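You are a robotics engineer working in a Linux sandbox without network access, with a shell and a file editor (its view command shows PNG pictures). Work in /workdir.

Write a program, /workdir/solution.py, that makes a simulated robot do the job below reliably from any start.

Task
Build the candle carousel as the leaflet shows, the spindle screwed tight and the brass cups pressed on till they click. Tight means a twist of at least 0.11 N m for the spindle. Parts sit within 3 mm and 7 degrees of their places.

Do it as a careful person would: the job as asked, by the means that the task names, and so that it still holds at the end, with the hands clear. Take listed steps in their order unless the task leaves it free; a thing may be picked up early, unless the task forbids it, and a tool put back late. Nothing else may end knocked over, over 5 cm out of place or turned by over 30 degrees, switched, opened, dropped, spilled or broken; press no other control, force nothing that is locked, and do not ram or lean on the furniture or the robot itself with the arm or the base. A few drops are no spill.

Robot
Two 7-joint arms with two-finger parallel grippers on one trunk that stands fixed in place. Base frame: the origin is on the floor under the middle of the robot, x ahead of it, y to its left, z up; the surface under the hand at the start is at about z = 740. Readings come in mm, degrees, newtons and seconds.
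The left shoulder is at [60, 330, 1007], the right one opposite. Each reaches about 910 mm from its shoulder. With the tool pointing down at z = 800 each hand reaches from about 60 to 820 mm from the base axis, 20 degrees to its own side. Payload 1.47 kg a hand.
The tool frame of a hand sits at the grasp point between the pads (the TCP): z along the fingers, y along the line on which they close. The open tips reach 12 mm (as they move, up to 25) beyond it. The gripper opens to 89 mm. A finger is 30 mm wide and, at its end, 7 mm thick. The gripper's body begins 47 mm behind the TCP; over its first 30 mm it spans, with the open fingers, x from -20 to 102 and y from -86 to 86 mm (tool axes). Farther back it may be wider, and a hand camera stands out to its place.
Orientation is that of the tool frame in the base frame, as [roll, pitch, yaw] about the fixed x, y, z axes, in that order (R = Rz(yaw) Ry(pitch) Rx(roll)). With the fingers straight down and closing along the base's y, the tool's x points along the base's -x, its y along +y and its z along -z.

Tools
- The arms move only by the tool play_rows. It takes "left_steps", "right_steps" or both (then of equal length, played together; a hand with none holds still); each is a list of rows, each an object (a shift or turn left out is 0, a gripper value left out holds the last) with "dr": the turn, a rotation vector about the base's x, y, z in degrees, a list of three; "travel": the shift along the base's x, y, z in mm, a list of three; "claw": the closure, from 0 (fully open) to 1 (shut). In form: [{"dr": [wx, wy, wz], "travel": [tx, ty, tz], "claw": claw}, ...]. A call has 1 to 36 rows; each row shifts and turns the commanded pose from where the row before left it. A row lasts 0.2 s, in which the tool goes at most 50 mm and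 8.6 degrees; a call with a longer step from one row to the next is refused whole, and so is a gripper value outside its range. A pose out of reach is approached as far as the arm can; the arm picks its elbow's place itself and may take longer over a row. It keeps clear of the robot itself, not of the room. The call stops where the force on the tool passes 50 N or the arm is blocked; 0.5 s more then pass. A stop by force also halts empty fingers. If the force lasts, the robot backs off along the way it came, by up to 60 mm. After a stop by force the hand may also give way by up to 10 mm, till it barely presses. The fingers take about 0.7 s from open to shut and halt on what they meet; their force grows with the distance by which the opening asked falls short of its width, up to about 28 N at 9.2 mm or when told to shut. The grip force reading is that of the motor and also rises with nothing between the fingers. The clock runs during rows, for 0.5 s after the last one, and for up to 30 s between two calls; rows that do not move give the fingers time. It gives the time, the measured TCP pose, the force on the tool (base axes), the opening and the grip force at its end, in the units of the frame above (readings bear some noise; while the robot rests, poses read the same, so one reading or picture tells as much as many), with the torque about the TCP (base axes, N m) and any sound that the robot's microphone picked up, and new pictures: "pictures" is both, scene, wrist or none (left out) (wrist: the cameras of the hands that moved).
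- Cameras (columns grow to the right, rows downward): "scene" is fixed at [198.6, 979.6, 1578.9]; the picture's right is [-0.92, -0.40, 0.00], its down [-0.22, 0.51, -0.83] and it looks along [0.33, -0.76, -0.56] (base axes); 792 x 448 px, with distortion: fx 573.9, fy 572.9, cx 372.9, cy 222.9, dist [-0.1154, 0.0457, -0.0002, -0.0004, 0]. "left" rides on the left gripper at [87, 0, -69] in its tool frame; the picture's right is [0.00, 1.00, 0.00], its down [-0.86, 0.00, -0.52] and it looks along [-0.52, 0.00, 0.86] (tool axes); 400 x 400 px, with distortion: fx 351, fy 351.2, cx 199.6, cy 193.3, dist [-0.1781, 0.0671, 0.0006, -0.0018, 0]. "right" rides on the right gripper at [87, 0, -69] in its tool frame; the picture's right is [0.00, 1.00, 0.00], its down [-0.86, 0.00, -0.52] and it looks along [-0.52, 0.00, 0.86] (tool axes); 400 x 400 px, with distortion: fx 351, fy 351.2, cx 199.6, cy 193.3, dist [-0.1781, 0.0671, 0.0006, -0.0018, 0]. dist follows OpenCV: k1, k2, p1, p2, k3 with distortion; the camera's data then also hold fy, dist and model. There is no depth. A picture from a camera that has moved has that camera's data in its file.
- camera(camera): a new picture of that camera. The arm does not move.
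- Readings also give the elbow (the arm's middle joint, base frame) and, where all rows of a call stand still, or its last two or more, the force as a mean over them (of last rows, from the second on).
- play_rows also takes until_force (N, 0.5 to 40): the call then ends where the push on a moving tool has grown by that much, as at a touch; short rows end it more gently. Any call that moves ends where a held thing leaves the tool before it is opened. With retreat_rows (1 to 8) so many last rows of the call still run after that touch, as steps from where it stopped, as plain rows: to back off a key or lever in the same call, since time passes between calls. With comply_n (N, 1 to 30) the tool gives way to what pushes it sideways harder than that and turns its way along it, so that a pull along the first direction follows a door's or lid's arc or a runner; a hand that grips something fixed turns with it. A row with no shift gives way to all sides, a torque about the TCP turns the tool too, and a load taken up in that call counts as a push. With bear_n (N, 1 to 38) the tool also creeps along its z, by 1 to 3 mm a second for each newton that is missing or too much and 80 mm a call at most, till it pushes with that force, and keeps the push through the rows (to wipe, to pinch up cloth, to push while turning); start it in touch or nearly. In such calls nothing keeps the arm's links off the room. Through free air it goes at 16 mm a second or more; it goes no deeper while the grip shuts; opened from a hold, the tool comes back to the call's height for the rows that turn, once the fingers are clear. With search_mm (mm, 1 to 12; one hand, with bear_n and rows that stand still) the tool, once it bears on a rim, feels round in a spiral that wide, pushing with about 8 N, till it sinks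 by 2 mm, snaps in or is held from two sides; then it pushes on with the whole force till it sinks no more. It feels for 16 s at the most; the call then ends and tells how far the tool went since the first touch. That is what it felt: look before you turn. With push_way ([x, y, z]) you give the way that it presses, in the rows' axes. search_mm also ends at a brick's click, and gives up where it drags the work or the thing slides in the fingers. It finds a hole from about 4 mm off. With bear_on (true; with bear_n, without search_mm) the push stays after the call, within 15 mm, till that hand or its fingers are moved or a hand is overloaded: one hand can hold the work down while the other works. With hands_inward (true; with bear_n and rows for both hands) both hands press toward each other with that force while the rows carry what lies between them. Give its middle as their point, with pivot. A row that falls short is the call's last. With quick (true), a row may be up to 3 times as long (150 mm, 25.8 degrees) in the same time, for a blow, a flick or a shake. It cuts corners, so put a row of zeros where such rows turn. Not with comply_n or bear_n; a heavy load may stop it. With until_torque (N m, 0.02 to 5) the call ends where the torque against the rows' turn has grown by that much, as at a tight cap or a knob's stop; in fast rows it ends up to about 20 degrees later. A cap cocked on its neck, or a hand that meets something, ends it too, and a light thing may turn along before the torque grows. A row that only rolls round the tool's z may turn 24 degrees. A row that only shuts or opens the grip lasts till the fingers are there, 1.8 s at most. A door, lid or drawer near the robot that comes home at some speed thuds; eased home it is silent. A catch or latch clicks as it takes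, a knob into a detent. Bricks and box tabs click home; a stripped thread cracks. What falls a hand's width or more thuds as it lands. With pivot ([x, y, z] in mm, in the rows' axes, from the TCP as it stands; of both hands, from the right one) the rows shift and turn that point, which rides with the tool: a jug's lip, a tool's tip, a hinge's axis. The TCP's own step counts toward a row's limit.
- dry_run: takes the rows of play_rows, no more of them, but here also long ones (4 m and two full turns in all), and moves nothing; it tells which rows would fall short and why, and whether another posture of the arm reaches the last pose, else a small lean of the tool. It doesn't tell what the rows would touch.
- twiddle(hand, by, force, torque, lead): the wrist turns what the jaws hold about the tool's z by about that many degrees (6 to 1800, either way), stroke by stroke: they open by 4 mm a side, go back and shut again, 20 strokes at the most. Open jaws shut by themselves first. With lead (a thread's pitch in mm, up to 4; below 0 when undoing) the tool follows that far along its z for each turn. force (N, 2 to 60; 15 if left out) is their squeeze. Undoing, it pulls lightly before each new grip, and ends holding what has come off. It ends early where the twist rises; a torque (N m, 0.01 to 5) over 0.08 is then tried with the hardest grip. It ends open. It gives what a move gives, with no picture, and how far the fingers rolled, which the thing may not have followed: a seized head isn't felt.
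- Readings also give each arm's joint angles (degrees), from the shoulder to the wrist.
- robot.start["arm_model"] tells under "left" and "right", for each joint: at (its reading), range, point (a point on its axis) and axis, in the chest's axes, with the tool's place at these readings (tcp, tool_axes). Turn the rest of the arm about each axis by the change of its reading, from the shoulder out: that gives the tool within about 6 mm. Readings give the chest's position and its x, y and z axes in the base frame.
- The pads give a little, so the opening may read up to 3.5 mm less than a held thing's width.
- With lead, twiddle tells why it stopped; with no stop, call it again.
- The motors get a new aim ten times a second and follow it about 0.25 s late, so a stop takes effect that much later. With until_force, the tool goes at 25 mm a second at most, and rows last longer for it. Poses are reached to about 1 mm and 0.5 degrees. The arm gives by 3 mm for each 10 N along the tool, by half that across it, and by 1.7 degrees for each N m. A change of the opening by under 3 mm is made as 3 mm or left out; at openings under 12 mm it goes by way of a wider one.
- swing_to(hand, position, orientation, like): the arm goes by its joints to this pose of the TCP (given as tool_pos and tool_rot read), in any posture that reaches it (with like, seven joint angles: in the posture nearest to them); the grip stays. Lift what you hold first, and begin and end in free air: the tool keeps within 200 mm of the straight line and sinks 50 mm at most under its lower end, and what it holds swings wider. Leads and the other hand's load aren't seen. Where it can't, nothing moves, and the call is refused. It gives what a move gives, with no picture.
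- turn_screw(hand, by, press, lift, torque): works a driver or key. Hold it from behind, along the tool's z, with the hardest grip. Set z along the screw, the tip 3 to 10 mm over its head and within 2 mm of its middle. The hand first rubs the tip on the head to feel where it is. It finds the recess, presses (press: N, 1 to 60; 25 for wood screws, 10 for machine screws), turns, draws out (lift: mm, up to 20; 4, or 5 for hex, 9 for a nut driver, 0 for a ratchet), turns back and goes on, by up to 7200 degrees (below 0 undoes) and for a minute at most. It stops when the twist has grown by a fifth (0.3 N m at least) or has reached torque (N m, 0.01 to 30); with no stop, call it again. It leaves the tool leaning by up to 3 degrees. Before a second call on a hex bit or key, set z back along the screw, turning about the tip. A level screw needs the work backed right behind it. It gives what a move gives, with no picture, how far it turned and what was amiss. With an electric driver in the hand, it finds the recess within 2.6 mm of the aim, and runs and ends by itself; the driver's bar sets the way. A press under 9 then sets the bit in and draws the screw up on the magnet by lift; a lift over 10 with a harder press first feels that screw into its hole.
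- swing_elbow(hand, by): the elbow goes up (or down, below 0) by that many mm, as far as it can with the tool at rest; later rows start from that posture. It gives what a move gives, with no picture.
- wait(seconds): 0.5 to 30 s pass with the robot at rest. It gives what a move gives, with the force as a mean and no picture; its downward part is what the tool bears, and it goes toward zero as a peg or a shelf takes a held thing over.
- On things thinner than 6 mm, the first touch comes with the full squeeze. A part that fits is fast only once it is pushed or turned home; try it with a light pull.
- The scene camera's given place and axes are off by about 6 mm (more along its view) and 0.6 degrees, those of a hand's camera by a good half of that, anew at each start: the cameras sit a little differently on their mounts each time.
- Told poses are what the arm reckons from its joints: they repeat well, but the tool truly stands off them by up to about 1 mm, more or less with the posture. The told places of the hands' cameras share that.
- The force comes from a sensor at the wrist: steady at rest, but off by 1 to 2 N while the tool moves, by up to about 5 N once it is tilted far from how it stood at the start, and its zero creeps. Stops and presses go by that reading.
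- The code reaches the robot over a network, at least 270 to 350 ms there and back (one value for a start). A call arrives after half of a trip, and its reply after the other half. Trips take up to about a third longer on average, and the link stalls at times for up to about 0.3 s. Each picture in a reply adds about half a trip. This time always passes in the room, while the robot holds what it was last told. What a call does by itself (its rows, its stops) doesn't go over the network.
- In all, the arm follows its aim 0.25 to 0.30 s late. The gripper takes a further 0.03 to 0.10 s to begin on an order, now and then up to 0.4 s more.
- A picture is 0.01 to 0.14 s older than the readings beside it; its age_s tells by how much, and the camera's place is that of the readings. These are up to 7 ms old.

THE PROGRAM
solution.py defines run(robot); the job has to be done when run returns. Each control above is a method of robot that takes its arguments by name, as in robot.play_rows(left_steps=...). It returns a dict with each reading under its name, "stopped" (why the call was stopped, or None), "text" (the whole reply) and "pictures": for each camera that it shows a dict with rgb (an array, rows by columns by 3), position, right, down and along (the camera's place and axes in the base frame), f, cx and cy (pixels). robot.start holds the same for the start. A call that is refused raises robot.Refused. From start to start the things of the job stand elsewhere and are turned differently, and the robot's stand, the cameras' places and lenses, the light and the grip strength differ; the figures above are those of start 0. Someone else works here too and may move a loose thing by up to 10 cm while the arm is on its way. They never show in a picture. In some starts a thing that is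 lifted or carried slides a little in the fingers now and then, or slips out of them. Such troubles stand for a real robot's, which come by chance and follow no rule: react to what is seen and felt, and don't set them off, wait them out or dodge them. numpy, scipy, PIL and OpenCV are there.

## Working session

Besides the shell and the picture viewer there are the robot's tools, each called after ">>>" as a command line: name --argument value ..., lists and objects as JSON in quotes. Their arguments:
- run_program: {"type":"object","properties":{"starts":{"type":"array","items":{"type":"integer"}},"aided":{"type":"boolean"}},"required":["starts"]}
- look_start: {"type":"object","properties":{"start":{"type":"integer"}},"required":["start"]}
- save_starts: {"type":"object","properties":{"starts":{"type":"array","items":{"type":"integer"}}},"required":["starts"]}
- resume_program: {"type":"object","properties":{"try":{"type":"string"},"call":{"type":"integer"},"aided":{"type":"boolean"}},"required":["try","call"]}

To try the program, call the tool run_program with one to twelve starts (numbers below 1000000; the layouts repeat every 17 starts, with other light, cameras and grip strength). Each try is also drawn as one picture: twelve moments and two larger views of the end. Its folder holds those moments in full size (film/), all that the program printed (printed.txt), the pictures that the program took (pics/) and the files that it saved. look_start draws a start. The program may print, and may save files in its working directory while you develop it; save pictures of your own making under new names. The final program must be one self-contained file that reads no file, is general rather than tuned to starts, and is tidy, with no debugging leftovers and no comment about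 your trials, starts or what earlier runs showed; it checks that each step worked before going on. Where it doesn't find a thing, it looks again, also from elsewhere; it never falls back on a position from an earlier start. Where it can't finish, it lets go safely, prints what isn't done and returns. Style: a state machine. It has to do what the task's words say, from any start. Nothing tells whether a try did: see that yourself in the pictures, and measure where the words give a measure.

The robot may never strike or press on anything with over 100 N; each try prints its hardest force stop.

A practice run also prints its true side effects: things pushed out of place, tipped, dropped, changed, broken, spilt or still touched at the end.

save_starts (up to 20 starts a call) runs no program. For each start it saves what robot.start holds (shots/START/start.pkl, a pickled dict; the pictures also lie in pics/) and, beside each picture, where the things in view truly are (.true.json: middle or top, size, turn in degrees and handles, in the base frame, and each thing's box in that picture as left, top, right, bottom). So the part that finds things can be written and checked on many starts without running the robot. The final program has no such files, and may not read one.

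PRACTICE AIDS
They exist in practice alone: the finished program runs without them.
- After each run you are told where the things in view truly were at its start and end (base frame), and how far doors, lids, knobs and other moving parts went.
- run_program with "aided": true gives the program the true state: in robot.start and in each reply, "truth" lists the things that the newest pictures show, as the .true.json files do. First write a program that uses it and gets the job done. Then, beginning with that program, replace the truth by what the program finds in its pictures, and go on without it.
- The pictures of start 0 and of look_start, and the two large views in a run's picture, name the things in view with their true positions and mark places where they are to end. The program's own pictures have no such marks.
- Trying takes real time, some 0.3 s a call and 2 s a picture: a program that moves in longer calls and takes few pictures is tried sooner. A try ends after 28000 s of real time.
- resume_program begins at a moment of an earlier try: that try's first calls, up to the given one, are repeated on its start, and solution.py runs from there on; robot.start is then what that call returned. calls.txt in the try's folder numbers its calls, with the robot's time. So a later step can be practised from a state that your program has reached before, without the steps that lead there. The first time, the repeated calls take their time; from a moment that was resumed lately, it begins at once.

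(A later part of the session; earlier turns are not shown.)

```bash
cd /workdir/dev; cat m3_arm.py m4_cell.py
```

```text
# ---------------------------------------------------------------- the arms

SHOULDER = {"left": np.array([60.0, 330, 1007]), "right": np.array([60.0, -330, 1007])}
MIRROR = {"left": np.array([-1.0, 1, -1, 1, -1, 1, -1]), "right": np.ones(7)}
LOW, HIGH = np.array([[-175.0, -116, -175, 12, -175, -95, -175], [175, 118, 175, 170, 175, 178, 175]])
UPPER, FORE, WRIST = np.array([[52.5, 0, 293], [-77.5, 0, 342.5], [-76, 0, 246.8]])
PARKED = {"left": np.array([-20.0, -38, 0, 132, 0, 86, 0]), "right": np.array([-6.0, -44, 3, 131, 2, 92, 0])}
JOINT_AXES, BENT_BACK, STRETCHED = (2, 1, 2, 1, 2, 1, 2), 10, 31
# Each link as capsules in its own frame: link, one end, other end, radius.
CAPSULES = [(0, (0, 0, -260), (0, 0, -130), 60), (0, (0, 0, -110), (0, 0, 0), 48),
            (1, (0, -5, 0), (0, 95, 0), 48), (1, (0, 95, 0), (0, 90, 80), 42),
            (1, (0, 90, 80), (0, 0, 110), 44), (1, (0, 0, 110), (0, 0, 200), 46),
            (2, (-52, 0, -110), (-52, 0, -15), 46), (2, (-52, 0, -60), (0, 0, 0), 46), (2, (0, 5, 0), (0, -88, 0), 45),
            (3, (0, -88, 0), (-65, -85, 85), 38), (3, (-65, -85, 85), (-77, 0, 100), 42),
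            (3, (-77, 0, 100), (-77, 0, 190), 42),
            (4, (0, 0, -160), (0, -60, -80), 36), (4, (0, -60, -80), (0, -68, 0), 32), (4, (0, -65, 0), (0, 25, 0), 40),
            (5, (0, 15, 0), (-76, 0, -10), 42), (5, (-76, 0, -10), (-76, 0, 70), 42)]
BALLS = np.array([(link, *centre, radius) for link, a, b, radius in CAPSULES
                  for centre in np.linspace(a, b, int(math.dist(a, b) / 40) + 2)])
LINK_SOLIDS = {hand: [[Solid(np.r_[a + r * directions(14), b + r * directions(14)] * [1, side, 1], GREY, False)
                       for link, a, b, r in CAPSULES if link == k] for k in range(6)]
               for hand, side in zip(HANDS, (-1, 1))}
WALL_MARGIN = np.array([0, -10, 16, 16, 8, 0, 0])
NO_END = np.zeros((0, 4))
TRUNK = box((-300, 130), (-190, 190), (0, 1500))


def hand_balls(opening, load=()):
    """Balls (x, y, z, radius) in the tool frame that hold the hand and the points of its load."""
    y, tip = opening / 2, tip_reach(opening)
    balls = [(-45, 0, -102, 32), (92, 0, -82, 34), (58, 0, -108, 26)]
    for s in (-1, 1):
        balls += [(0, s * 26, -74, 44), (0, s * 20, -130, 48), (0, s * (y + 5), tip - 14, 21),
                  (0, s * (y + 10), tip - 45, 24), (0, s * (36 + 0.75 * y), -58 - 0.4 * y, 28)]
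    load = np.reshape(load, (-1, 3))
    load = load[np.unique((load / 10).round(), axis=0, return_index=True)[1]]
    return np.r_[balls, np.c_[load, np.full(len(load), 6)]]


def links(hand, Q):
    """Origins and axes of the seven links for rows of joint angles; the last is the tool."""
    Q = np.atleast_2d(Q) * MIRROR[hand] + [0, 0, 0, 0, 0, 0, 180]
    axes = list(itertools.accumulate((rot_about(axis, Q[:, k]) for k, axis in enumerate(JOINT_AXES)), np.matmul))
    shoulder = np.tile(SHOULDER[hand], (len(Q), 1))
    elbow = shoulder + axes[2] @ UPPER
    wrist = elbow + axes[3] @ FORE
    return np.stack([shoulder, shoulder, elbow, elbow, wrist, wrist, wrist + axes[5] @ WRIST], 1), np.stack(axes, 1)


def tool_at(hand, q):
    origins, axes = links(hand, q)
    return pose(origins[0, 6], axes[0, 6])


def balls_at(hand, Q, end):
    """Centres (for each row of joint angles), radii and links of the balls that hold an arm with its end."""
    origins, axes = links(hand, Q)
    balls = np.r_[BALLS * [1, 1, MIRROR[hand][0], 1, 1], np.c_[np.full(len(end), 6), end]]
    link = balls[:, 0].astype(int)
    return origins[:, link] + np.einsum("nkij,kj->nki", axes[:, link], balls[:, 1:4]), balls[:, 4], link


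def postures(hand, T):
    """Joint angles that give a tool pose, for a range of angles of the last joint."""
    q7 = np.arange(-170.0, 171, 2)
    R = T[:3, :3] @ rot_z(-q7 - 180)
    d = np.einsum("nij,ni->nj", R, T[:3, 3] - SHOULDER[hand] - R @ WRIST)
    with np.errstate(invalid="ignore"):
        bend = np.arccos(((d * d).sum(1) - UPPER @ UPPER - FORE @ FORE) / (2 * norm(UPPER) * norm(FORE)))
        q4 = np.degrees(bend + math.atan2(*UPPER[::2]) - math.atan2(*FORE[::2]))
        v = rot_y(-q4) @ UPPER + FORE
        q5 = np.degrees(np.arcsin(-d[:, 1] / v[:, 0]))
    rows = np.flatnonzero(np.isfinite(q5))
    q5 = np.r_[q5[rows], 180 - q5[rows]]
    R, d, v, q4, q7 = (x[np.tile(rows, 2)] for x in (R, d, v, q4, q7))
    q6 = np.degrees(np.arctan2(v[:, 0] * np.cos(np.radians(q5)), v[:, 2]) - np.arctan2(d[:, 0], d[:, 2]))
    U = R @ rot_y(-q6) @ rot_z(-q5) @ rot_y(-q4)
    q1, q2 = np.degrees([np.arctan2(U[:, 1, 2], U[:, 0, 2]), np.arccos(U[:, 2, 2].clip(-1, 1))])
    q3 = np.degrees(np.arctan2(U[:, 2, 1], -U[:, 2, 0]))
    Q = wrap(np.r_[np.c_[q1, q2, q3, q4, q5, q6, q7], np.c_[q1 + 180, -q2, q3 + 180, q4, q5, q6, q7]] * MIRROR[hand])
    return Q[(slack(Q) > 5) & (Q[:, 3] > STRETCHED)]


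def slack(Q):
    return np.minimum(Q - LOW, HIGH - Q).min(-1)


def strain(Q):
    """Cost of postures: near joint limits, stretched out, twisted, leaning back or with the wrist bent backward."""
    near_limits = (np.maximum(0, 28 - np.minimum(Q - LOW, HIGH - Q)) ** 2).sum(-1)
    near_limits += np.maximum(0, 48 - Q[..., 3]) ** 2
    odd = (np.maximum(0, abs(Q[..., :3] - [25, 30, 0]) - [55, 75, 35]) ** 2).sum(-1)
    backward = 4 * (Q[..., 5] < BENT_BACK) + 0.1 * np.maximum(0, BENT_BACK - Q[..., 5])
    twisted = 0.06 * abs(Q[..., 2]) + 0.03 * abs(Q[..., 4])
    return 0.04 * near_limits + 0.008 * odd + backward + twisted + 0.1 * np.maximum(0, Q[..., 1])


def steps_between(a, b):
    """Postures that split a swing into pieces which the robot takes as meant: short ones where the wrist bends back."""
    longest = [20] * 6 + [40] if min(a[5], b[5]) < BENT_BACK else [70] * 6 + [150]
    if (abs(b - a) <= longest).all():
        return [b]
    return steps_between(a, (a + b) / 2) + steps_between((a + b) / 2, b)


def follow(hand, q, T):
    """The posture that a straight move from q to a tool pose ends in, or None if the arm can't make it."""
    for _ in range(60):
        origins, axes = (x[0] for x in links(hand, q))
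        error = np.r_[T[:3, 3] - origins[6], 3 * turn_of(T[:3, :3] @ axes[6].T)]
        if norm(error) < 0.3:
            return q
        spins = axes[range(7), :, JOINT_AXES] * MIRROR[hand][:, None]
        jacobian = np.c_[np.radians(np.cross(spins, origins[6] - origins[[0, 0, 0, 2, 4, 4, 6]])), 3 * spins].T
        step = jacobian.T @ np.linalg.solve(jacobian @ jacobian.T + 0.01 * np.eye(6), error * min(1, 40 / norm(error)))
        q = q + step
        if slack(q) < 2 or q[3] < STRETCHED - 4 or abs(step).max() > 45:
            break
    return None


class Surroundings:
    """What an arm has to keep off: table, room, a cloud of things, itself and the other arm's balls."""

    def __init__(self, cell, hand, cloud, other):
        self.room, self.floor, self.whim, self.rng = cell.room, cell.floor, cell.whim, cell.rng
        self.hand, self.cloud, self.tree, self.other = hand, cloud, cKDTree(cloud), other

    def beside(self, other):
        """The same surroundings with the other arm elsewhere."""
        around = copy.copy(self)
        around.other = other
        return around

    def gaps(self, Q, end, floor=TABLE):
        """For each posture the least clearance of the arm with the balls at its end."""
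        centres, radii, link = balls_at(self.hand, Q, end)
        moving = centres[:, link > 0]
        gap = np.minimum(self.tree.query(moving, distance_upper_bound=130)[0], moving[..., 2] - floor)
        gap = np.minimum(gap, TRUNK.distance(moving) + 100 * (link[link > 0] < 4))
        if self.room:
            gap = np.minimum(gap, self.room.gap(moving) - WALL_MARGIN[link[link > 0]])
        gap = (gap - radii[link > 0]).min(1)
        forearm = np.r_[(link[:len(BALLS)] < 4) | (BALLS[:, 3] < -70), np.zeros(len(end), bool)]
        pairs = [(link == 6, centres[:, forearm], radii[forearm] - 10),
                 (link >= 4, centres[:, link < 2], radii[link < 2] - 10),
                 (link > 1, self.other[0], self.other[1])]
        for own, others, sizes in pairs:
            own_centres = centres[:, own]
            squares = ((own_centres ** 2).sum(2)[:, :, None] + (others ** 2).sum(2)[:, None]
                       - 2 * own_centres @ others.transpose(0, 2, 1))
            gap = np.minimum(gap, (np.sqrt(abs(squares)) - radii[own, None] - sizes).min((1, 2), initial=999))
        return gap

    def hand_gap(self, T, boxes):
        """Clearance of the hand's boxes from things and room, and from the table."""
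        near = self.cloud[self.tree.query_ball_point(put(T, (20, 0, -70)), 150)]
        points = put(T, box_corners(boxes))
        return min(box_gap(boxes, put(inv(T), near)), self.room.gap(points).min()), points[:, 2].min() - TABLE

    def free_air(self, q, end, rising=12):
        """The nearest posture straight above q, or else aslant, from which the arm can swing freely; or None."""
        T, least = tool_at(self.hand, q), min(self.gaps(q, end)[0] - 6, 2)
        for slant in [EZ, unit(EZ + 0.6 * unit([430 - T[0, 3], -T[1, 3], 0])), -T[:3, 2], *directions(40)[:rising]]:
            raised = q
            for lift in range(15, 230, 15):
                if raised is None or self.gaps(raised, end)[0] < least:
                    break
                if self.gaps(raised, end, self.floor)[0] > 12:
                    return raised
                raised = follow(self.hand, raised, shifted(T, lift * slant))
        return None

    def way_up(self, q, end):
        """For an arm with no straight way into free air: the posture there that its joints reach best."""
        rng = np.random.default_rng(2)
        Q = q + rng.normal(0, 1, (900, 7)) * rng.choice([4, 8, 16], (900, 1))
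        Q = Q[(slack(Q) > 8) & (Q[:, 3] > STRETCHED)]
        Q = Q[np.argsort(norm(Q - q) + 20 * np.maximum(0, 16 - self.gaps(Q, end, self.floor)))[:60]]
        return min(Q, key=lambda p: norm(p - q) - 8 * min(self.gaps(np.linspace(q, p, 16)[1:], end).min(), 20))

    @staticmethod
    def steps(a, b):
        return np.linspace(a, b, int(abs(a - b).max() / 3) + 2)

    def passable(self, a, b, end, margin):
        Q = self.steps(a, b)
        return all(self.gaps(part, end, self.floor).min() > margin for part in (Q[2::5], Q) if len(part))

    def waypoints(self, a, b, end, wanted):
        """Some free postures near a and b, between them and drawn in toward the shoulder."""
        rng = np.random.default_rng(3)
        nodes = a + rng.uniform(0, 1, (700, 1)) * (b - a)
        nodes += rng.normal(0, 1, (700, 7)) * rng.choice([8, 18, 40], (700, 1))
        nodes[:200] = rng.choice([a, b], 200) + rng.normal(0, 12, (200, 7))
        nodes[200:400, :4] = rng.uniform([-30, -60, -30, 50], [70, 20, 30, 140], (200, 4))
        nodes = nodes[slack(nodes) > 8]
        raised = [follow(self.hand, q, shifted(tool_at(self.hand, q), EZ * h)) for q in (a, b) for h in (40, 90, 150)]
        nodes = np.r_[[PARKED[self.hand]] + [q for q in raised if q is not None], rng.permutation(nodes)]
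        return nodes[self.gaps(nodes, end, self.floor) > wanted + 4][:150]

    def explore(self, a, b, end, margin):
        """Postures along a winding way from a to b, found by growing free paths from both till they meet."""
        rng, trees = self.rng, [[[a]], [[b]]]
        for _ in range(700):
            trees.reverse()
            aim = rng.choice([a, b, PARKED[self.hand]]) + rng.normal(0, rng.choice([15, 40]), 7)
            ways = []
            for tree in trees:
                path = min(tree, key=lambda path: norm(path[-1] - aim))
                Q = self.steps(path[-1], aim)
                free = np.cumprod((self.gaps(Q, end, self.floor) > margin + 2) & (slack(Q) > 3)).sum()
                if free < min(3, len(Q)):
                    break
                aim = Q[free - 1 - (free < len(Q))]
                tree.append(path + [aim])
                ways += path[1:] + [aim]
                if tree is trees[1] and free == len(Q):
                    return np.array(ways)
        return np.zeros((0, 7))

    def chain(self, a, b, nodes, end, wanted, margin):
        """The cheapest passable chain from a to b over any of the nodes, or None."""
        nodes = np.r_[[a, b], nodes]
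        tips = links(self.hand, nodes)[0][:, 6]
        cost = norm(nodes[:, None] - nodes) + 0.3 * norm(tips[:, None] - tips) + 20
        cost += cost ** 2 / 400 + 3 * strain(nodes) + 0.02 * np.maximum(0, 70 - self.gaps(nodes, end)) ** 2
        cost[0, 1] = cost[1, 0] = 0
        checked = set()
        for _ in range(250):
            before = dijkstra(cost, indices=0, return_predecessors=True)[1]
            chain = [1]
            while chain[0] > 0:
                chain.insert(0, before[chain[0]])
            if chain[0] < 0:
                break
            for i, j in zip(chain, chain[1:]):
                least = margin if min(i, j) < 2 else wanted
                if (i, j) not in checked and not self.passable(nodes[i], nodes[j], end, least):
                    cost[i, j] = cost[j, i] = 0
                    break
                checked.add((i, j))
            else:
                return list(nodes[chain])
        return None

    def route(self, a, b, end):
        """Postures that lead from a to b with the joints moving evenly from each to the next, or None."""
        at_ends = self.gaps(np.array([a, b]), end, self.floor).min() - 4
        for wanted, find_nodes in ((21, self.waypoints), (9, self.waypoints), (min(9, at_ends), self.explore)):
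            margin = min(wanted, at_ends)
            if self.passable(a, b, end, margin):
                return [a, b]
            route = self.chain(a, b, find_nodes(a, b, end, wanted), end, wanted, margin)
            if route:
                return route
        return None
# ---------------------------------------------------------------- the robot among the things

DRAW_BACK = 55


def drawn_back(T, by=DRAW_BACK):
    return T @ pose((0, 0, -by))


class Trouble(Exception):
    """A step did not go as it should."""


class Refusal(Trouble):
    """The robot would not take a call, and nothing moved."""


class NoWay(Trouble):
    """No free way leads to a posture."""


class Thing:
    """One part: loose, held in a hand, or mounted on a host."""

    def __init__(self, kind, T):
        self.kind, self.pose = kind, T
        self.hand = self.grasp = self.in_hand = self.rest = self.host = self.offset = None

    @property
    def loose(self):
        return not self.hand and not self.host

    @property
    def spot(self):
        return put(self.pose, self.kind.anchor)

    @property
    def cloud(self):
        return put(self.pose, self.kind.cloud)

    def lose(self):
        """It is no longer where it was: the table below is the first place to look."""
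        self.hand = self.host = None
        self.pose = shifted(self.pose, EZ * (TABLE - self.cloud[:, 2].min()))


class Cell:
    """The robot's controls and readings, with what it knows of the room and the things in it."""

    def __init__(self, robot):
        self.robot, self.reading = robot, dict(robot.start)
        self.room, self.things, self.floor = None, [], TABLE + 170
        self.mounts, self.doubt, self.whites = {hand: np.eye(4) for hand in HANDS}, 5.0, {}
        self.engaged, self.sounds, self.unrest, self.rng = {}, [], 0, np.random.default_rng(5)

    def call(self, control, **arguments):
        try:
            reply = getattr(self.robot, control)(**arguments)
        except self.robot.Refused as refusal:
            raise Refusal(f"{control} was refused: {refusal}") from refusal
        self.reading.update(reply)
        self.sounds += [line for line in reply["text"].splitlines() if line.startswith("heard")]
        self.update_poses()
        for thing in self.things:
            if thing.hand and self.opening(thing.hand) < 0.3 * thing.grasp.width:
                thing.lose()
                raise Trouble(f"the {thing.kind.name} has slipped out of the fingers")
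        return reply

    def update_poses(self):
        for thing in self.things:
            if thing.hand:
                thing.pose = self.tool(thing.hand) @ thing.in_hand
            elif thing.host:
                thing.pose = thing.host.pose @ thing.offset

    def tool(self, hand):
        axes = Rotation.from_euler("xyz", self.reading[hand + "_tool_rot"], degrees=True).as_matrix()
        return pose(self.reading[hand + "_tool_pos"], axes)

    def joints(self, hand):
        return np.array(self.reading[hand + "_joint angles"], float)

    def opening(self, hand):
        return max(0.0, self.reading[hand + "_opening"])

    def force(self, hand):
        return np.array(self.reading[hand + "_contact_force"], float)

    def load(self, hand):
        return next((thing for thing in self.things if thing.hand == hand), None)

    def all_of(self, kind):
        return [thing for thing in self.things if thing.kind is kind]

    def end(self, hand):
        load = self.load(hand)
        return hand_balls(self.opening(hand), put(load.in_hand, load.kind.cloud) if load else ())

    def whim(self):
        """A random cost that grows with each trouble, so that a plan that failed isn't chosen again and again."""
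        return self.rng.uniform(0, 5 * min(self.unrest, 4))

    def surroundings(self, hand, without=(), parked=False):
        """The obstacles of an arm, with the other arm as it stands or as it would stand parked."""
        other = OTHER[hand]
        clouds = [thing.cloud for thing in self.things if not thing.hand and thing not in without]
        cloud = np.concatenate(clouds + [self.room.cloud if self.room else np.zeros((1, 3))])
        q, end = (PARKED[other], hand_balls(89)) if parked else (self.joints(other), self.end(other))
        centres, radii, _ = balls_at(other, q, end)
        return Surroundings(self, hand, cloud, (centres, radii + 7))

    def shapes(self, without=()):
        shapes = [(thing.kind.solids, thing.pose) for thing in self.things if thing not in without]
        return shapes + (self.room.screens() if self.room else [])

    def arm_shapes(self, hand):
        origins, axes = links(hand, self.joints(hand))
        shapes = [(solids, pose(origins[0, k], axes[0, k])) for k, solids in enumerate(LINK_SOLIDS[hand])]
        return shapes + [(hand_solids(self.opening(hand)) + LENS_BOX, self.tool(hand))]

    def view_of(self, camera, picture):
        screens = [shape for hand in HANDS if hand != camera for shape in self.arm_shapes(hand)]
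        if camera in HANDS:
            screens.append((hand_solids(self.opening(camera)), self.tool(camera)))
        doubt = self.doubt if camera in HANDS else 7.0
        return View(picture, camera, screens, doubt, self.mounts.get(camera), self.whites.get(camera))

    def look(self, camera):
        return self.view_of(camera, self.call("camera", camera=camera)["pictures"][camera])

    def play(self, hand, rows, **options):
        """Play rows with one hand; returns why it stopped early, or None."""
        for start in range(0, len(rows), 36):
            stop = self.call("play_rows", **{hand + "_steps": rows[start:start + 36]}, **options)["stopped"]
            if stop:
                return stop
        return None

    def glide(self, hand, T, pace=25.0, **options):
        """Straight move to a tool pose at 'pace' mm a row; returns why it stopped early, or None."""
        now = self.tool(hand)
        shift, spin = T[:3, 3] - now[:3, 3], turn_of(T[:3, :3] @ now[:3, :3].T)
        count = math.ceil(max(norm(shift) / pace, norm(spin) / 5, 1))
        return self.play(hand, [{"travel": (shift / count).tolist(), "dr": (spin / count).tolist()}] * count, **options)

    def move(self, hand, T, pace=25.0, within=2.0, **options):
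        """Straight move that has to arrive."""
        for leeway in (1, 1, 1.3, 1.7, 2.2):
            if max(apart(T, self.tool(hand))) < within * leeway:
                return
            stop = self.glide(hand, T, pace, **options)
            if stop:
                raise Trouble(f"the {hand} hand was stopped: {stop}")
        if apart(T, self.tool(hand))[0] > 4:
            raise Trouble(f"the {hand} hand falls short of its aim")

    def press(self, hand, push, zero):
        """One step toward an upward force on the tool and none sideways; the arm gives most along the fingers."""
        along, lack = self.tool(hand)[:3, 2], EZ * push - (self.force(hand) - zero)
        self.play(hand, [{"travel": (-0.15 * lack - 0.22 * along * (along @ lack)).tolist()}])
        return self.force(hand)[2] - zero[2]

    def set_opening(self, hand, opening):
        if opening == 0 or abs(opening - self.opening(hand)) > 2:
            self.play(hand, [{"claw": float(np.clip(1 - opening / 89, 0, 1))}])

    def reach_in(self, hand, grasp, tool):
        """Go in along the fingers and shut them."""
        self.move(hand, drawn_back(tool, 35), within=0.6)
        self.engaged[hand] = grasp.opening
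        self.glide(hand, tool, 5, until_force=8)
        dbg("  in", (inv(tool) @ self.tool(hand))[:3, 3], self.force(hand))
        if apart(tool, self.tool(hand))[0] > 3:
            raise Trouble(f"the {hand} hand met something on its way in")
        self.set_opening(hand, 0)

    def close_on(self, hand, grasp, tool):
        """Take a grasp, and check the width between the pads."""
        self.reach_in(hand, grasp, tool)
        dbg("  shut", self.reading[hand + "_opening"], grasp.width, self.reading[hand + "_grip_force"], self.force(hand))
        leeway = 2.5 + 0.4 * max(0, grasp.opening - grasp.width - 12)
        if not max(grasp.width - 4.5, 0.3 * grasp.width) < self.opening(hand) < grasp.width + leeway:
            raise Trouble(f"the {hand} hand shut to {self.opening(hand):.0f} mm on a width of {grasp.width} mm")

    def disengage(self, hand):
        """Open the fingers as they were before the grasp, and draw them back."""
        if hand in self.engaged:
            self.set_opening(hand, self.engaged.pop(hand))
            self.move(hand, drawn_back(self.tool(hand)), 12)

    def swing(self, hand, q, splits=2):
        """Go by the joints into a posture, in halves if that is refused. Tells whether the arm is in that posture."""
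        T = tool_at(hand, q)
        orientation = Rotation.from_matrix(T[:3, :3]).as_euler("xyz", degrees=True).tolist()
        try:
            stop = self.call("swing_to", hand=hand, position=T[:3, 3].tolist(), orientation=orientation,
                             like=q.tolist())["stopped"]
        except Refusal:
            if not splits:
                raise
            return self.swing(hand, (self.joints(hand) + q) / 2, splits - 1) and self.swing(hand, q, splits - 1)
        if stop:
            raise Trouble(f"the {hand} arm was stopped: {stop}")
        return norm(links(hand, q)[0] - links(hand, self.joints(hand))[0]).max() < 50

    def go(self, hand, q, make_way=True):
        """Rise into free air, swing over and come down into a posture. The other arm is parked if need be."""
        for _ in range(4):
            end, around = self.end(hand), self.surroundings(hand)
            start, goal = around.free_air(self.joints(hand), end, 28), around.free_air(q, end)
            route = None if start is None or goal is None else around.route(start, goal, end)
            if route:
                self.move(hand, tool_at(hand, start))
                if all(self.swing(hand, step) for a, b in zip(route, route[1:]) for step in steps_between(a, b)):
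                    return self.move(hand, tool_at(hand, q))
            elif make_way:
                make_way = False
                self.go(OTHER[hand], PARKED[OTHER[hand]], False)
            elif start is None:
                self.swing(hand, around.way_up(self.joints(hand), end))
            else:
                break
        raise NoWay(f"no free way for the {hand} arm")

    def park(self, hand):
        if abs(self.joints(hand) - PARKED[hand]).max() > 12:
            self.go(hand, PARKED[hand])
```

```bash
cd /workdir/dev; cat ed.py e.py x_dev.py x_short.py; cat off.py
```

```text
def sub(f,*pairs):
    s=open(f).read()
    for a,b in zip(pairs[::2],pairs[1::2]):
        assert s.count(a)==1,(f,a,s.count(a))
        s=s.replace(a,b)
    open(f,'w').write(s)
def between(f,a,b,new):
    s=open(f).read(); i=s.index(a); j=s.index(b,i) if b else len(s)
    open(f,'w').write(s[:i]+new+s[j:])
from ed import *
def lines(f, new):
    s=open(f+'.py').read().split('\n')
    for key in sorted(new, key=lambda k: -(k if isinstance(k,int) else k[0])):
        a,b=(key,key) if isinstance(key,int) else key
        ind=' '*(len(s[a-1])-len(s[a-1].lstrip()))
        s[a-1:b]=[(ind+l if l else l) for l in new[key].split('\n')]
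    open(f+'.py','w').write('\n'.join(s))
lines('m0_head',{44:'''R[..., axis, axis] = 1
R[..., i, i], R[..., j, j], R[..., j, i], R[..., i, j] = np.cos(a), np.cos(a), np.sin(a), -np.sin(a)'''})
lines('m1a_solid',{58:'''spans = np.degrees(np.arcsin(np.minimum(sizes, 1)))
in_sight = (sizes >= 1) | (angle(sights, ahead @ T[:3, :3]) < widest + spans)'''})
lines('m1b_parts',{
38:'''((-61, -28), (-20, 20), (-124, -80)), ((69, 116), (-19, 19), (-104, -61)),
((35, 90), (-9, 9), (-130, -88))]''',
109:'''play = 12 + 0.55 * norm(turn_of(rotation))
other = Grasp(turned(grasp.tool, rotation, spot), grasp.width, grasp.cost + cost, False, play)''',
133:'''def __init__(self, name, solids, key, anchor, rests, grasps, depth, foot=(0, 0, 0), turned_part=True, grain=4.0,
             twin=None):''',
143:'''self.grasps = [grasp for grasp in grasps
               if box_gap(hand_boxes(grasp.opening - 11, grasp.opening), put(inv(grasp.tool), self.cloud)) > 0]''',
168:'''lathe([(6.9, 125.5), (12.8, 130), (12.8, 146), (6.8, 151)], WOOD),
lathe([(6.8, 151), (6.8, PIN_FOOT)], WOOD),''',
185:'''rests = [UPRIGHT, OVERTURNED, *all_round([rot_y(116), rot_y(90)], 20)]
return Kind("cup", solids, GOLD, (0, 0, 10), rests, grasps, 5.5, grain=3)''',
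198:'''twin = pose(EZ * 62, OVERTURNED)
return Kind("candle", solids, GOLD, (0, 0, 35), rests, grasps, 24 - CUP_FLOOR, grain=3, twin=twin)''',
218:'''by_faces = ((72, 6, 0), (72, 0, 3), (60, 3, 4), (80, 2, 4), (80, -6, 8))
for side, (x, depth, cost) in itertools.product((1, -1), by_faces):''',
(229,231):'''spot, tilts = np.array(spot), [(turn(np.cross(closing, down) * a), 0.5 * abs(a)) for a in (-20, -10, 10, 20)]
for grasp in pinches(spot, closing, down, width, depth, leans, cost, False, 0.3 if depth < 3 else 0.04):
    grasps += [grasp, narrow(grasp)] + [askew(grasp, spot, *tilt) for tilt in tilts]'''})
lines('m2_view',{
49:'''gleam = tinted * ramp(hue, 66, 74) * ramp(hue, 125, 110) * ramp(g, 1.0, 1.3)
maps[..., GOLD] = np.maximum(maps[..., GOLD], gleam)''',
79:'''bent = (np.reshape(pixels, (-1, 2)) - self.centre) / self.f
ideal = cv2.undistortPoints(bent[:, None], np.eye(3), self.dist)''',
118:'''found.append(np.c_[points, normal, np.full((len(k), 2), [solid.material, index])])'''})
sub('m2_view.py','return np.zeros((0, 10))','return np.zeros((0, 7))','model points, picture normals, materials, origins.','rows of point, picture normal, material and piece.')
lines('m2b_fit',{
15:'''self.solids, self.pose, self.spread = solids, T.copy(), np.array(spread, float)
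self.only, self.feet = only, feet''',
49:'''hiding = list(screens) + [(other.solids, shifted(other.pose, drift[:3]))
                          for other in bodies if other is not body and not other.only]''',
59:'''lever = np.radians(np.cross(points - put(T, body.pivot), slope))
row[:, 6 * i:6 * i + 6] = np.c_[slope @ body.axes, lever @ body.axes]''',
77:'''lever = np.radians(np.cross(foot - put(body.pose, body.pivot), EZ))
rows[-1][0, 6 * i:6 * i + 6] = 0.5 * np.r_[EZ, lever]''',
116:'''explained = (material[:, None] == range(6)) | np.isin(material, (GREY, BLACK))[:, None]
self.taken |= spread((number >= 0)[:, None] & explained) > 0''',
157:'''noise = rng.normal(0, scale, (160, 6)) * np.repeat([4.0, min(12, 500 / kind.reach)], 3)
noise[0] = 0''',
248:'''beyond = norm(anchors[..., :2] - near[:2]).ravel() > radius
score = weigh([item], kind.skin[::2], *poses)[0] - 1e6 * beyond'''})
lines('m3_arm',{
76:'''q1, q2 = np.degrees([np.arctan2(U[:, 1, 2], U[:, 0, 2]), np.arccos(U[:, 2, 2].clip(-1, 1))])
q3 = np.degrees(np.arctan2(U[:, 2, 1], -U[:, 2, 0]))''',
91:'''twisted = 0.06 * abs(Q[..., 2]) + 0.03 * abs(Q[..., 4])
return 0.04 * near_limits + 0.008 * odd + backward + twisted + 0.1 * np.maximum(0, Q[..., 1])''',
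141:'''pairs = [(link == 6, centres[:, forearm], radii[forearm] - 10),
         (link >= 4, centres[:, link < 2], radii[link < 2] - 10),''',
188:'''nodes = a + rng.uniform(0, 1, (700, 1)) * (b - a)
nodes += rng.normal(0, 1, (700, 7)) * rng.choice([8, 18, 40], (700, 1))''',
232:'''least = margin if min(i, j) < 2 else wanted
if (i, j) not in checked and not self.passable(nodes[i], nodes[j], end, least):'''})
between('m3_arm.py','CAPSULES = [','WALL_MARGIN =','''CAPSULES = [(0, (0, 0, -260), (0, 0, -130), 60), (0, (0, 0, -110), (0, 0, 0), 48),
            (1, (0, -5, 0), (0, 95, 0), 48), (1, (0, 95, 0), (0, 90, 80), 42),
            (1, (0, 90, 80), (0, 0, 110), 44), (1, (0, 0, 110), (0, 0, 200), 46),
            (2, (-52, 0, -110), (-52, 0, -15), 46), (2, (-52, 0, -60), (0, 0, 0), 46), (2, (0, 5, 0), (0, -88, 0), 45),
            (3, (0, -88, 0), (-65, -85, 85), 38), (3, (-65, -85, 85), (-77, 0, 100), 42),
            (3, (-77, 0, 100), (-77, 0, 190), 42),
            (4, (0, 0, -160), (0, -60, -80), 36), (4, (0, -60, -80), (0, -68, 0), 32), (4, (0, -65, 0), (0, 25, 0), 40),
            (5, (0, 15, 0), (-76, 0, -10), 42), (5, (-76, 0, -10), (-76, 0, 70), 42)]
BALLS = np.array([(link, *centre, radius) for link, a, b, radius in CAPSULES
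                  for centre in np.linspace(a, b, int(math.dist(a, b) / 40) + 2)])
LINK_SOLIDS = {hand: [[Solid(np.r_[a + radius * directions(14), b + radius * directions(14)] * [1, side, 1], GREY, False)
                       for link, a, b, radius in CAPSULES if link == k] for k in range(6)]
               for hand, side in zip(HANDS, (-1, 1))}
''')
sub('m3_arm.py','''Solid(np.r_[a + radius * directions(14), b + radius * directions(14)] * [1, side, 1], GREY, False)
                       for link, a, b, radius in''','''Solid(np.r_[a + r * directions(14), b + r * directions(14)] * [1, side, 1], GREY, False)
                       for link, a, b, r in''')
lines('m4_cell',{
114:'''shapes = [(thing.kind.solids, thing.pose) for thing in self.things if thing not in without]
return shapes + (self.room.screens() if self.room else [])''',
196:'''stop = self.call("swing_to", hand=hand, position=T[:3, 3].tolist(), orientation=orientation,
                 like=q.tolist())["stopped"]'''})
lines('m5_plan',{
54:'''way_in = [drawn_back(tool, d) for d in (0, 18, 36, DRAW_BACK)]
for T in way_in + [shifted(tool, slide + EZ * h) for h in (3, 20, 45)]:''',
85:'''return self.best_stance(hand, grasp, in_hand, parts, near)''',
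107:'''room = cKDTree(self.around[hand].cloud[:, :2]).query(grid[:, :2])[0]
room = np.minimum(room, self.cell.room.gap(grid + EZ * 20))''',
(119,120):'''parts = [(cost, pose(spot + spin @ origin, spin @ attitude))
         for cost, spot in spots for spin in rot_z(np.arange(0, 360, 30))]
stance = self.best_stance(hand, grasp, in_hand, parts)''',
138:'''gaps = (solid.distance(put(inv(T), points)).min() for solids, T in shapes for solid in solids)
return -min(gaps, default=np.inf)''',
146:'''ways = [rot_z(a) @ -EX for a in sorted(range(-150, 181, 30), key=abs)]
for slide in [0 * EX] + [way * length for length in (15, 30, 50, 70) for way in ways]:''',
154:'''cost = grasp.cost + penalty
for step in stance_trial(self.around[hand], self.kind, grasp, part, part @ grasp.tool, cost, None, slide):''',
159:'''key = "onward", hand, grasp.in_hand.tobytes(), grasp.opening
onward = self.once(key, lambda: self.onward(hand, grasp))''',
178:'''cost = 0.01 * max(0, 50 - room) ** 2 + 0.25 * max(0, reach - 600, 350 - reach) + 5 * blocked
offers.append((cost + self.cell.whim(), shift))''',
194:'''bite = ((abs(local[:, :2]) < (13, width / 2 + 1)).all(1) & (local[:, 2] < tip_reach(width) - 2)).sum()''',
220:'''back, empty = drawn_back(T), hand_balls(grasp.opening)
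if around.hand_gap(back, grasp.boxes)[0] > 2 and gets_away(around, q, back, empty):''',
250:'''gaps = [around.gaps(posture, empty, around.floor)
        for around, posture in ((beside, back), (taking, p), (giving, away))]''',
272:'''cost = cost + 0.3 * price + 0.04 * (height + abs(spot[1])) + 0.08 * sum(lean)
trials.append(self.meeting_trial(giver, cost, tool, grasp, relative))''',
295:'''rolls = (0, 60, -60, 120, -120, 180)
choices = itertools.product(enumerate(ranges), enumerate(elevations), range(0, 360, 20), rolls)'''})
sub('m5_plan.py','''    def placing(self''','''    def best_stance(self, hand, grasp, in_hand, parts, near=None):
        """The best stance in which the held part has one of some poses, given as (cost, pose)."""
        return best(stance_trial(self.around[hand], self.kind, grasp, part, part @ inv(in_hand), cost, near)
                    for cost, part in parts)

    def placing(self''','"""The best stance in which the held part lies at one of the goals, given as (cost, pose)."""','"""The best stance in which the held part lies at one of the goals, spun in any way that it may be."""')
lines('m5b_eyes',{
41:'''unlike = all(other.hand != stance.hand or abs(other.q - stance.q)[:6].max() > 25 for other in failed)
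if len(failed) < 5 and unlike:''',
63:'''surface = np.r_[skin(solids[:2], 14), skin(solids[2:], 8) * ([1] * 7 + [3])]
evidence = [Evidence(view, []) for view in views]''',
82:'''views += self.look_at(hand, [x, y, TABLE], (420, 380), (66, 56, 46),
                      lambda sight: 0.3 * angle(sight, wanted))''',
96:'''ranges = distance, distance + 40
for view in self.look_at(hand, base.spot, ranges, elevations, away_from(own, 65), [base], 45):''',
(135,136):'''marks = [put(inv(base.pose) @ thing.pose, ring * [9, 9, 0] + thing.kind.anchor) for thing in brass]
marks = np.concatenate([stud + ring for stud in STUDS] + marks)
T = spun_to_marks(views, self.cell.shapes(brass + [base]), base.pose, marks, 175, colour_cue(GOLD))''',
155:'''mouth = [(x, 0, SLOT_DEPTH - TAB - 1.2) for x in (2, 6, 10, 14, 18)]
marks = np.concatenate([put(slot, mouth) for slot in empty])''',
199:'''spare = [t for t in cell.all_of(kind) if t.loose and t not in seen + found and kind is not BASE]'''})
sub('m5b_eyes.py','''            body = search(kind, showing, cell.shapes(), core, 25 + 0.7 * kind.reach)
            if not body or not body.good(0.8):
                wider = search(kind, showing, cell.shapes(), core, 25 + 0.7 * kind.reach, True) if kind is not BASE else None
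''','''            body = search(kind, showing, cell.shapes(), core, 25 + 0.7 * kind.reach)
            if kind is not BASE and (not body or not body.good(0.8)):
                wider = search(kind, showing, cell.shapes(), core, 25 + 0.7 * kind.reach, thorough=True)
''')
# ---- dev hooks
import pickle as _pk, time as _tm, os as _os, io as _io, sys as _sys
_LOG = []; _N = [0]; _T0 = _tm.time(); _OUT = []; OFFLINE = False
def _fmt(x):
    if isinstance(x, np.ndarray): return '[' + ' '.join(_fmt(v) for v in x) + ']'
    if isinstance(x, (float, np.floating)): return '%.2f' % x if abs(x) < 10 else '%.1f' % x
    if isinstance(x, (list, tuple)): return '(' + ' '.join(_fmt(v) for v in x) + ')'
    return str(x)
def dbg(*a):
    line = ' '.join(_fmt(x) for x in a)
    if OFFLINE: _sys.stdout.write(line + '\n')
    else:
        with open('dbg.txt', 'a') as f: f.write(line + '\n')
_KINDS = {k.name: k for k in KIT}
_GR = {id(g): (k.name, i) for k in KIT for i, g in enumerate(k.grasps)}
_LS = {id(s): (h, i) for h in HANDS for i, s in enumerate(LINK_SOLIDS[h])}
_CL = {c.__name__: c for c in (Job, Cell, Eyes, Thing, Room, View, Stance, Solid, Grasp)}
class _P(_pk.Pickler):
    def persistent_id(s, o):
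        if isinstance(o, Kind): return ('k', o.name)
        if id(o) in _GR: return ('g',) + _GR[id(o)]
        if id(o) in _LS: return ('l',) + _LS[id(o)]
        if o is s.robot: return ('r',)
        if isinstance(o, type) and o.__name__ in _CL: return ('c', o.__name__)
class _U(_pk.Unpickler):
    def persistent_load(s, p):
        if p[0] == 'k': return _KINDS[p[1]]
        if p[0] == 'g': return _KINDS[p[1]].grasps[min(p[2], len(_KINDS[p[1]].grasps) - 1)]
        if p[0] == 'l': return LINK_SOLIDS[p[1]][p[2]]
        if p[0] == 'c': return _CL[p[1]]
        return s.robot
def _solid_state(s): return (s.corners, s.material, s.crisp)
Solid.__getstate__ = _solid_state
Solid.__setstate__ = lambda s, st: Solid.__init__(s, *st)
def _view_state(v):
    d = dict(v.__dict__); d.pop('maps'); d['image'] = cv2.imencode('.png', (d['image'] * 64).round().clip(0, 255).astype(np.uint8))[1]; return d
def _view_set(v, d):
    v.__dict__.update(d); v.image = v.image.astype(np.float32) if v.image.ndim == 3 else cv2.imdecode(v.image, 1).astype(np.float32) / 64; v.maps = v.materials()
View.__getstate__ = _view_state; View.__setstate__ = _view_set
def dbg_state(job, state):
    dbg('== %s call %d t %.0f real %.0f cpu %.0f' % (state.__name__, _N[0], job.cell.reading['t'], _tm.time() - _T0, _tm.process_time()), job.thing and job.thing.kind.name)
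    if OFFLINE or state.__name__ in ('choose', 'recover'): return
    with open('state_%04d_%s.pkl' % (_N[0], state.__name__), 'wb') as f:
        p = _P(f); p.robot = job.cell.robot; p.dump(job)
def load_state(path, robot):
    u = _U(open(path, 'rb')); u.robot = robot; job = u.load()
    fresh = Job(type('R', (), {'start': {}})())
    for a, b in ((job, fresh), (job.cell, fresh.cell)):
        for k, v in b.__dict__.items(): a.__dict__.setdefault(k, v)
    for t in job.cell.things:
        if t.hand: job.cell.engaged.setdefault(t.hand, t.grasp.opening)
    n, name = _os.path.basename(path)[6:-4].split('_', 1); _N[0] = int(n)
    return job, getattr(job, name)
_call = Cell.call
class _Tap:
    def __init__(s, robot): s.robot, s.Refused = robot, robot.Refused
    def __getattr__(s, control):
        def f(**a):
            reply = getattr(s.robot, control)(**a); _N[0] += 1
            if not OFFLINE:
                with open('log%d.pkl' % (_N[0] // 200), 'ab') as f: _pk.dump((_N[0], control, a, reply), f)
            return reply
        return f
def _logged(self, control, **a):
    robot = self.robot; self.robot = _Tap(robot)
    try: reply = _call(self, control, **a)
    except Refusal as e:
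        dbg('   refused', str(e)[:300], a.get('like') and np.array(a['like']), a.get('hand') and self.joints(a['hand']), a.get('position')); raise
    finally: self.robot = robot
    extra = [l for l in reply['text'].split('\n') if 'sound' in l.lower() or 'heard' in l.lower() or 'leant' in l or 'touch' in l and 'stopped' not in l]
    if reply.get('stopped') or extra: dbg('   call', _N[0], control, reply.get('stopped'), extra)
    if control == 'swing_to':
        dq = abs(self.joints(a['hand']) - a['like']).max()
        if dq > 6: dbg('   swing dq', dq, self.joints(a['hand']), np.array(a['like']))
    return reply
Cell.call = _logged
_go = Cell.go
def _logged_go(self, hand, q, make_way=True):
    _go(self, hand, q, make_way)
    dq = abs(self.joints(hand) - q).max(); gap = self.surroundings(hand).gaps(self.joints(hand), NO_END)[0]
    if dq > 10 or gap < 12: dbg('   go dq', dq, 'gap', gap, self.joints(hand), q)
Cell.go = _logged_go
RESUME = None
def run(robot):
    if RESUME: job, state = load_state(RESUME, robot); job.cell.reading.update(robot.start)
    else: job = Job(robot); state = job.orient
    job.run(state)
    dbg('end real %.0f' % (_tm.time() - _T0))
    for t in job.cell.things: dbg(t.kind.name, t.spot, t.pose[:3, 2], 'mounted' if t.host else t.hand or '')

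PATIENCE = 36
from lib import *
import lib, pickle, glob, types, time
def rundir(r): return glob.glob('/workdir/runs/%03d_start%s'%((r,'*') if isinstance(r,int) else r))[0]
def log(r):
    out={}
    for p in glob.glob(rundir(r)+'/log*.pkl'):
        f=open(p,'rb')
        while True:
            try: n,c,a,rep=pickle.load(f)
            except EOFError: break
            out[n]=(c,a,rep)
    return dict(sorted(out.items()))
class Diverged(BaseException): pass
class Replay:
    class Refused(Exception): pass
    def __init__(s,L,n,strict=True): s.L,s.n,s.strict=L,n,strict
    def __getattr__(s,name):
        def f(**a):
            s.n+=1
            if s.n not in s.L or s.L[s.n][0]!=name: raise Diverged((s.n,name,s.L.get(s.n,[None])[0]))
            return s.L[s.n][2]
        return f
def state(r,n,L=None,name='*'):
    p=sorted(glob.glob(rundir(r)+'/state_%04d_%s.pkl'%(n,name)),key=lambda p:__import__('os').path.getmtime(p))[0]
    return load_state(p,Replay(L or {},n))
def view(job,L,n):
    c,a,rep=L[n]; cell=job.cell; keep=dict(cell.reading)
    for k in sorted(L):
        if k<=n: cell.reading.update(L[k][2])
    v=cell.view_of(a['camera'],rep['pictures'][a['camera']]); v.truth=rep.get('truth'); v.rgb=rep['pictures'][a['camera']]['rgb']; cell.reading=keep
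    return v
PAL=np.array([(110,110,110),(120,200,230),(20,60,120),(0,0,255),(0,255,255),(255,0,0)],float)
def mats(v,scale=1):
    m=v.maps.copy(); m[...,GREY]*=1-m[...,BLACK]
    return cv2.resize(np.clip(m@PAL,0,255).astype(np.uint8),None,fx=scale,fy=scale,interpolation=cv2.INTER_NEAREST)[::-1,::-1]
def draw(v,items=(),scale=1,screens=None):
    im=np.clip(v.image[...,::-1]*130,0,255).astype(np.uint8); im=cv2.resize(im,None,fx=scale,fy=scale,interpolation=cv2.INTER_CUBIC)
    items=[(s,shifted(T,v.drift)) for s,T in items]
    for k,(solids,T) in enumerate(items):
        o=v.outline(solids,T,(v.screens if screens is None else screens)+items[:k]+items[k+1:],3)
        if not len(o): continue
        e=v.edges(o,T,3)
        for u,k in zip(v.pixels(put(T,o[:,:3])),e):
            cv2.circle(im,tuple(np.round((u+0.5)*scale-0.5).astype(int)),0 if scale<2 else 1,(0,255,0) if abs(k)<1.3 else (255,0,0) if np.isfinite(k) else (255,0,255),-1)
    return np.ascontiguousarray(im[::-1,::-1])
def crop(im,v,spot,half,scale=1):
    u=(v.size-1-v.pixels(np.array(spot,float)))*scale; h=half*scale
    return cv2.getRectSubPix(np.ascontiguousarray(im),(2*h,2*h),tuple(u.astype(float)))
def grid(ims,name='a.png',cols=3):
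    ims=list(ims)
    while len(ims)%cols: ims.append(np.zeros_like(ims[0]))
    cv2.imwrite('/workdir/view/'+name,np.vstack([np.hstack(ims[i:i+cols]) for i in range(0,len(ims),cols)]))
def cams(L): return [(n,a['camera']) for n,(c,a,r) in L.items() if c=='camera']
def brief(L,a,b,hands=HANDS):
    for n in range(a,b+1):
        if n not in L: continue
        c,ar,r=L[n]; h=ar.get('hand') or ar.get('camera') or ('left' if 'left_steps' in ar else 'right')
        if c=='camera': print(n,'camera',h); continue
        rows=ar.get(h+'_steps'); info=''
        if rows: info='%dx%s'%(len(rows),{k:np.round(v,1).tolist() for k,v in rows[0].items()})
        if c=='swing_to': info='like '+str(np.round(ar['like']).astype(int).tolist())
        print(n,c[:5],h[0],info,'| t%.0f'%r['t'],np.round(r[h+'_tool_pos']).astype(int).tolist(),'F',r[h+'_contact_force'],'o',r[h+'_opening'],np.round(r[h+'_joint angles']).astype(int).tolist(),(r['stopped'] or '')[:50])
def pics(L,ns,name='a.png',cols=4,s=1):
    ims=[]
    for n in ns:
        c=L[n][1]['camera']; im=cv2.resize(np.ascontiguousarray(L[n][2]['pictures'][c]['rgb'][::-1,::-1,::-1]),None,fx=s,fy=s); cv2.putText(im,'%d %s'%(n,c),(5,15),0,0.5,(255,255,255)); ims.append(im)
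    grid(ims,name,min(cols,len(ims)))
```

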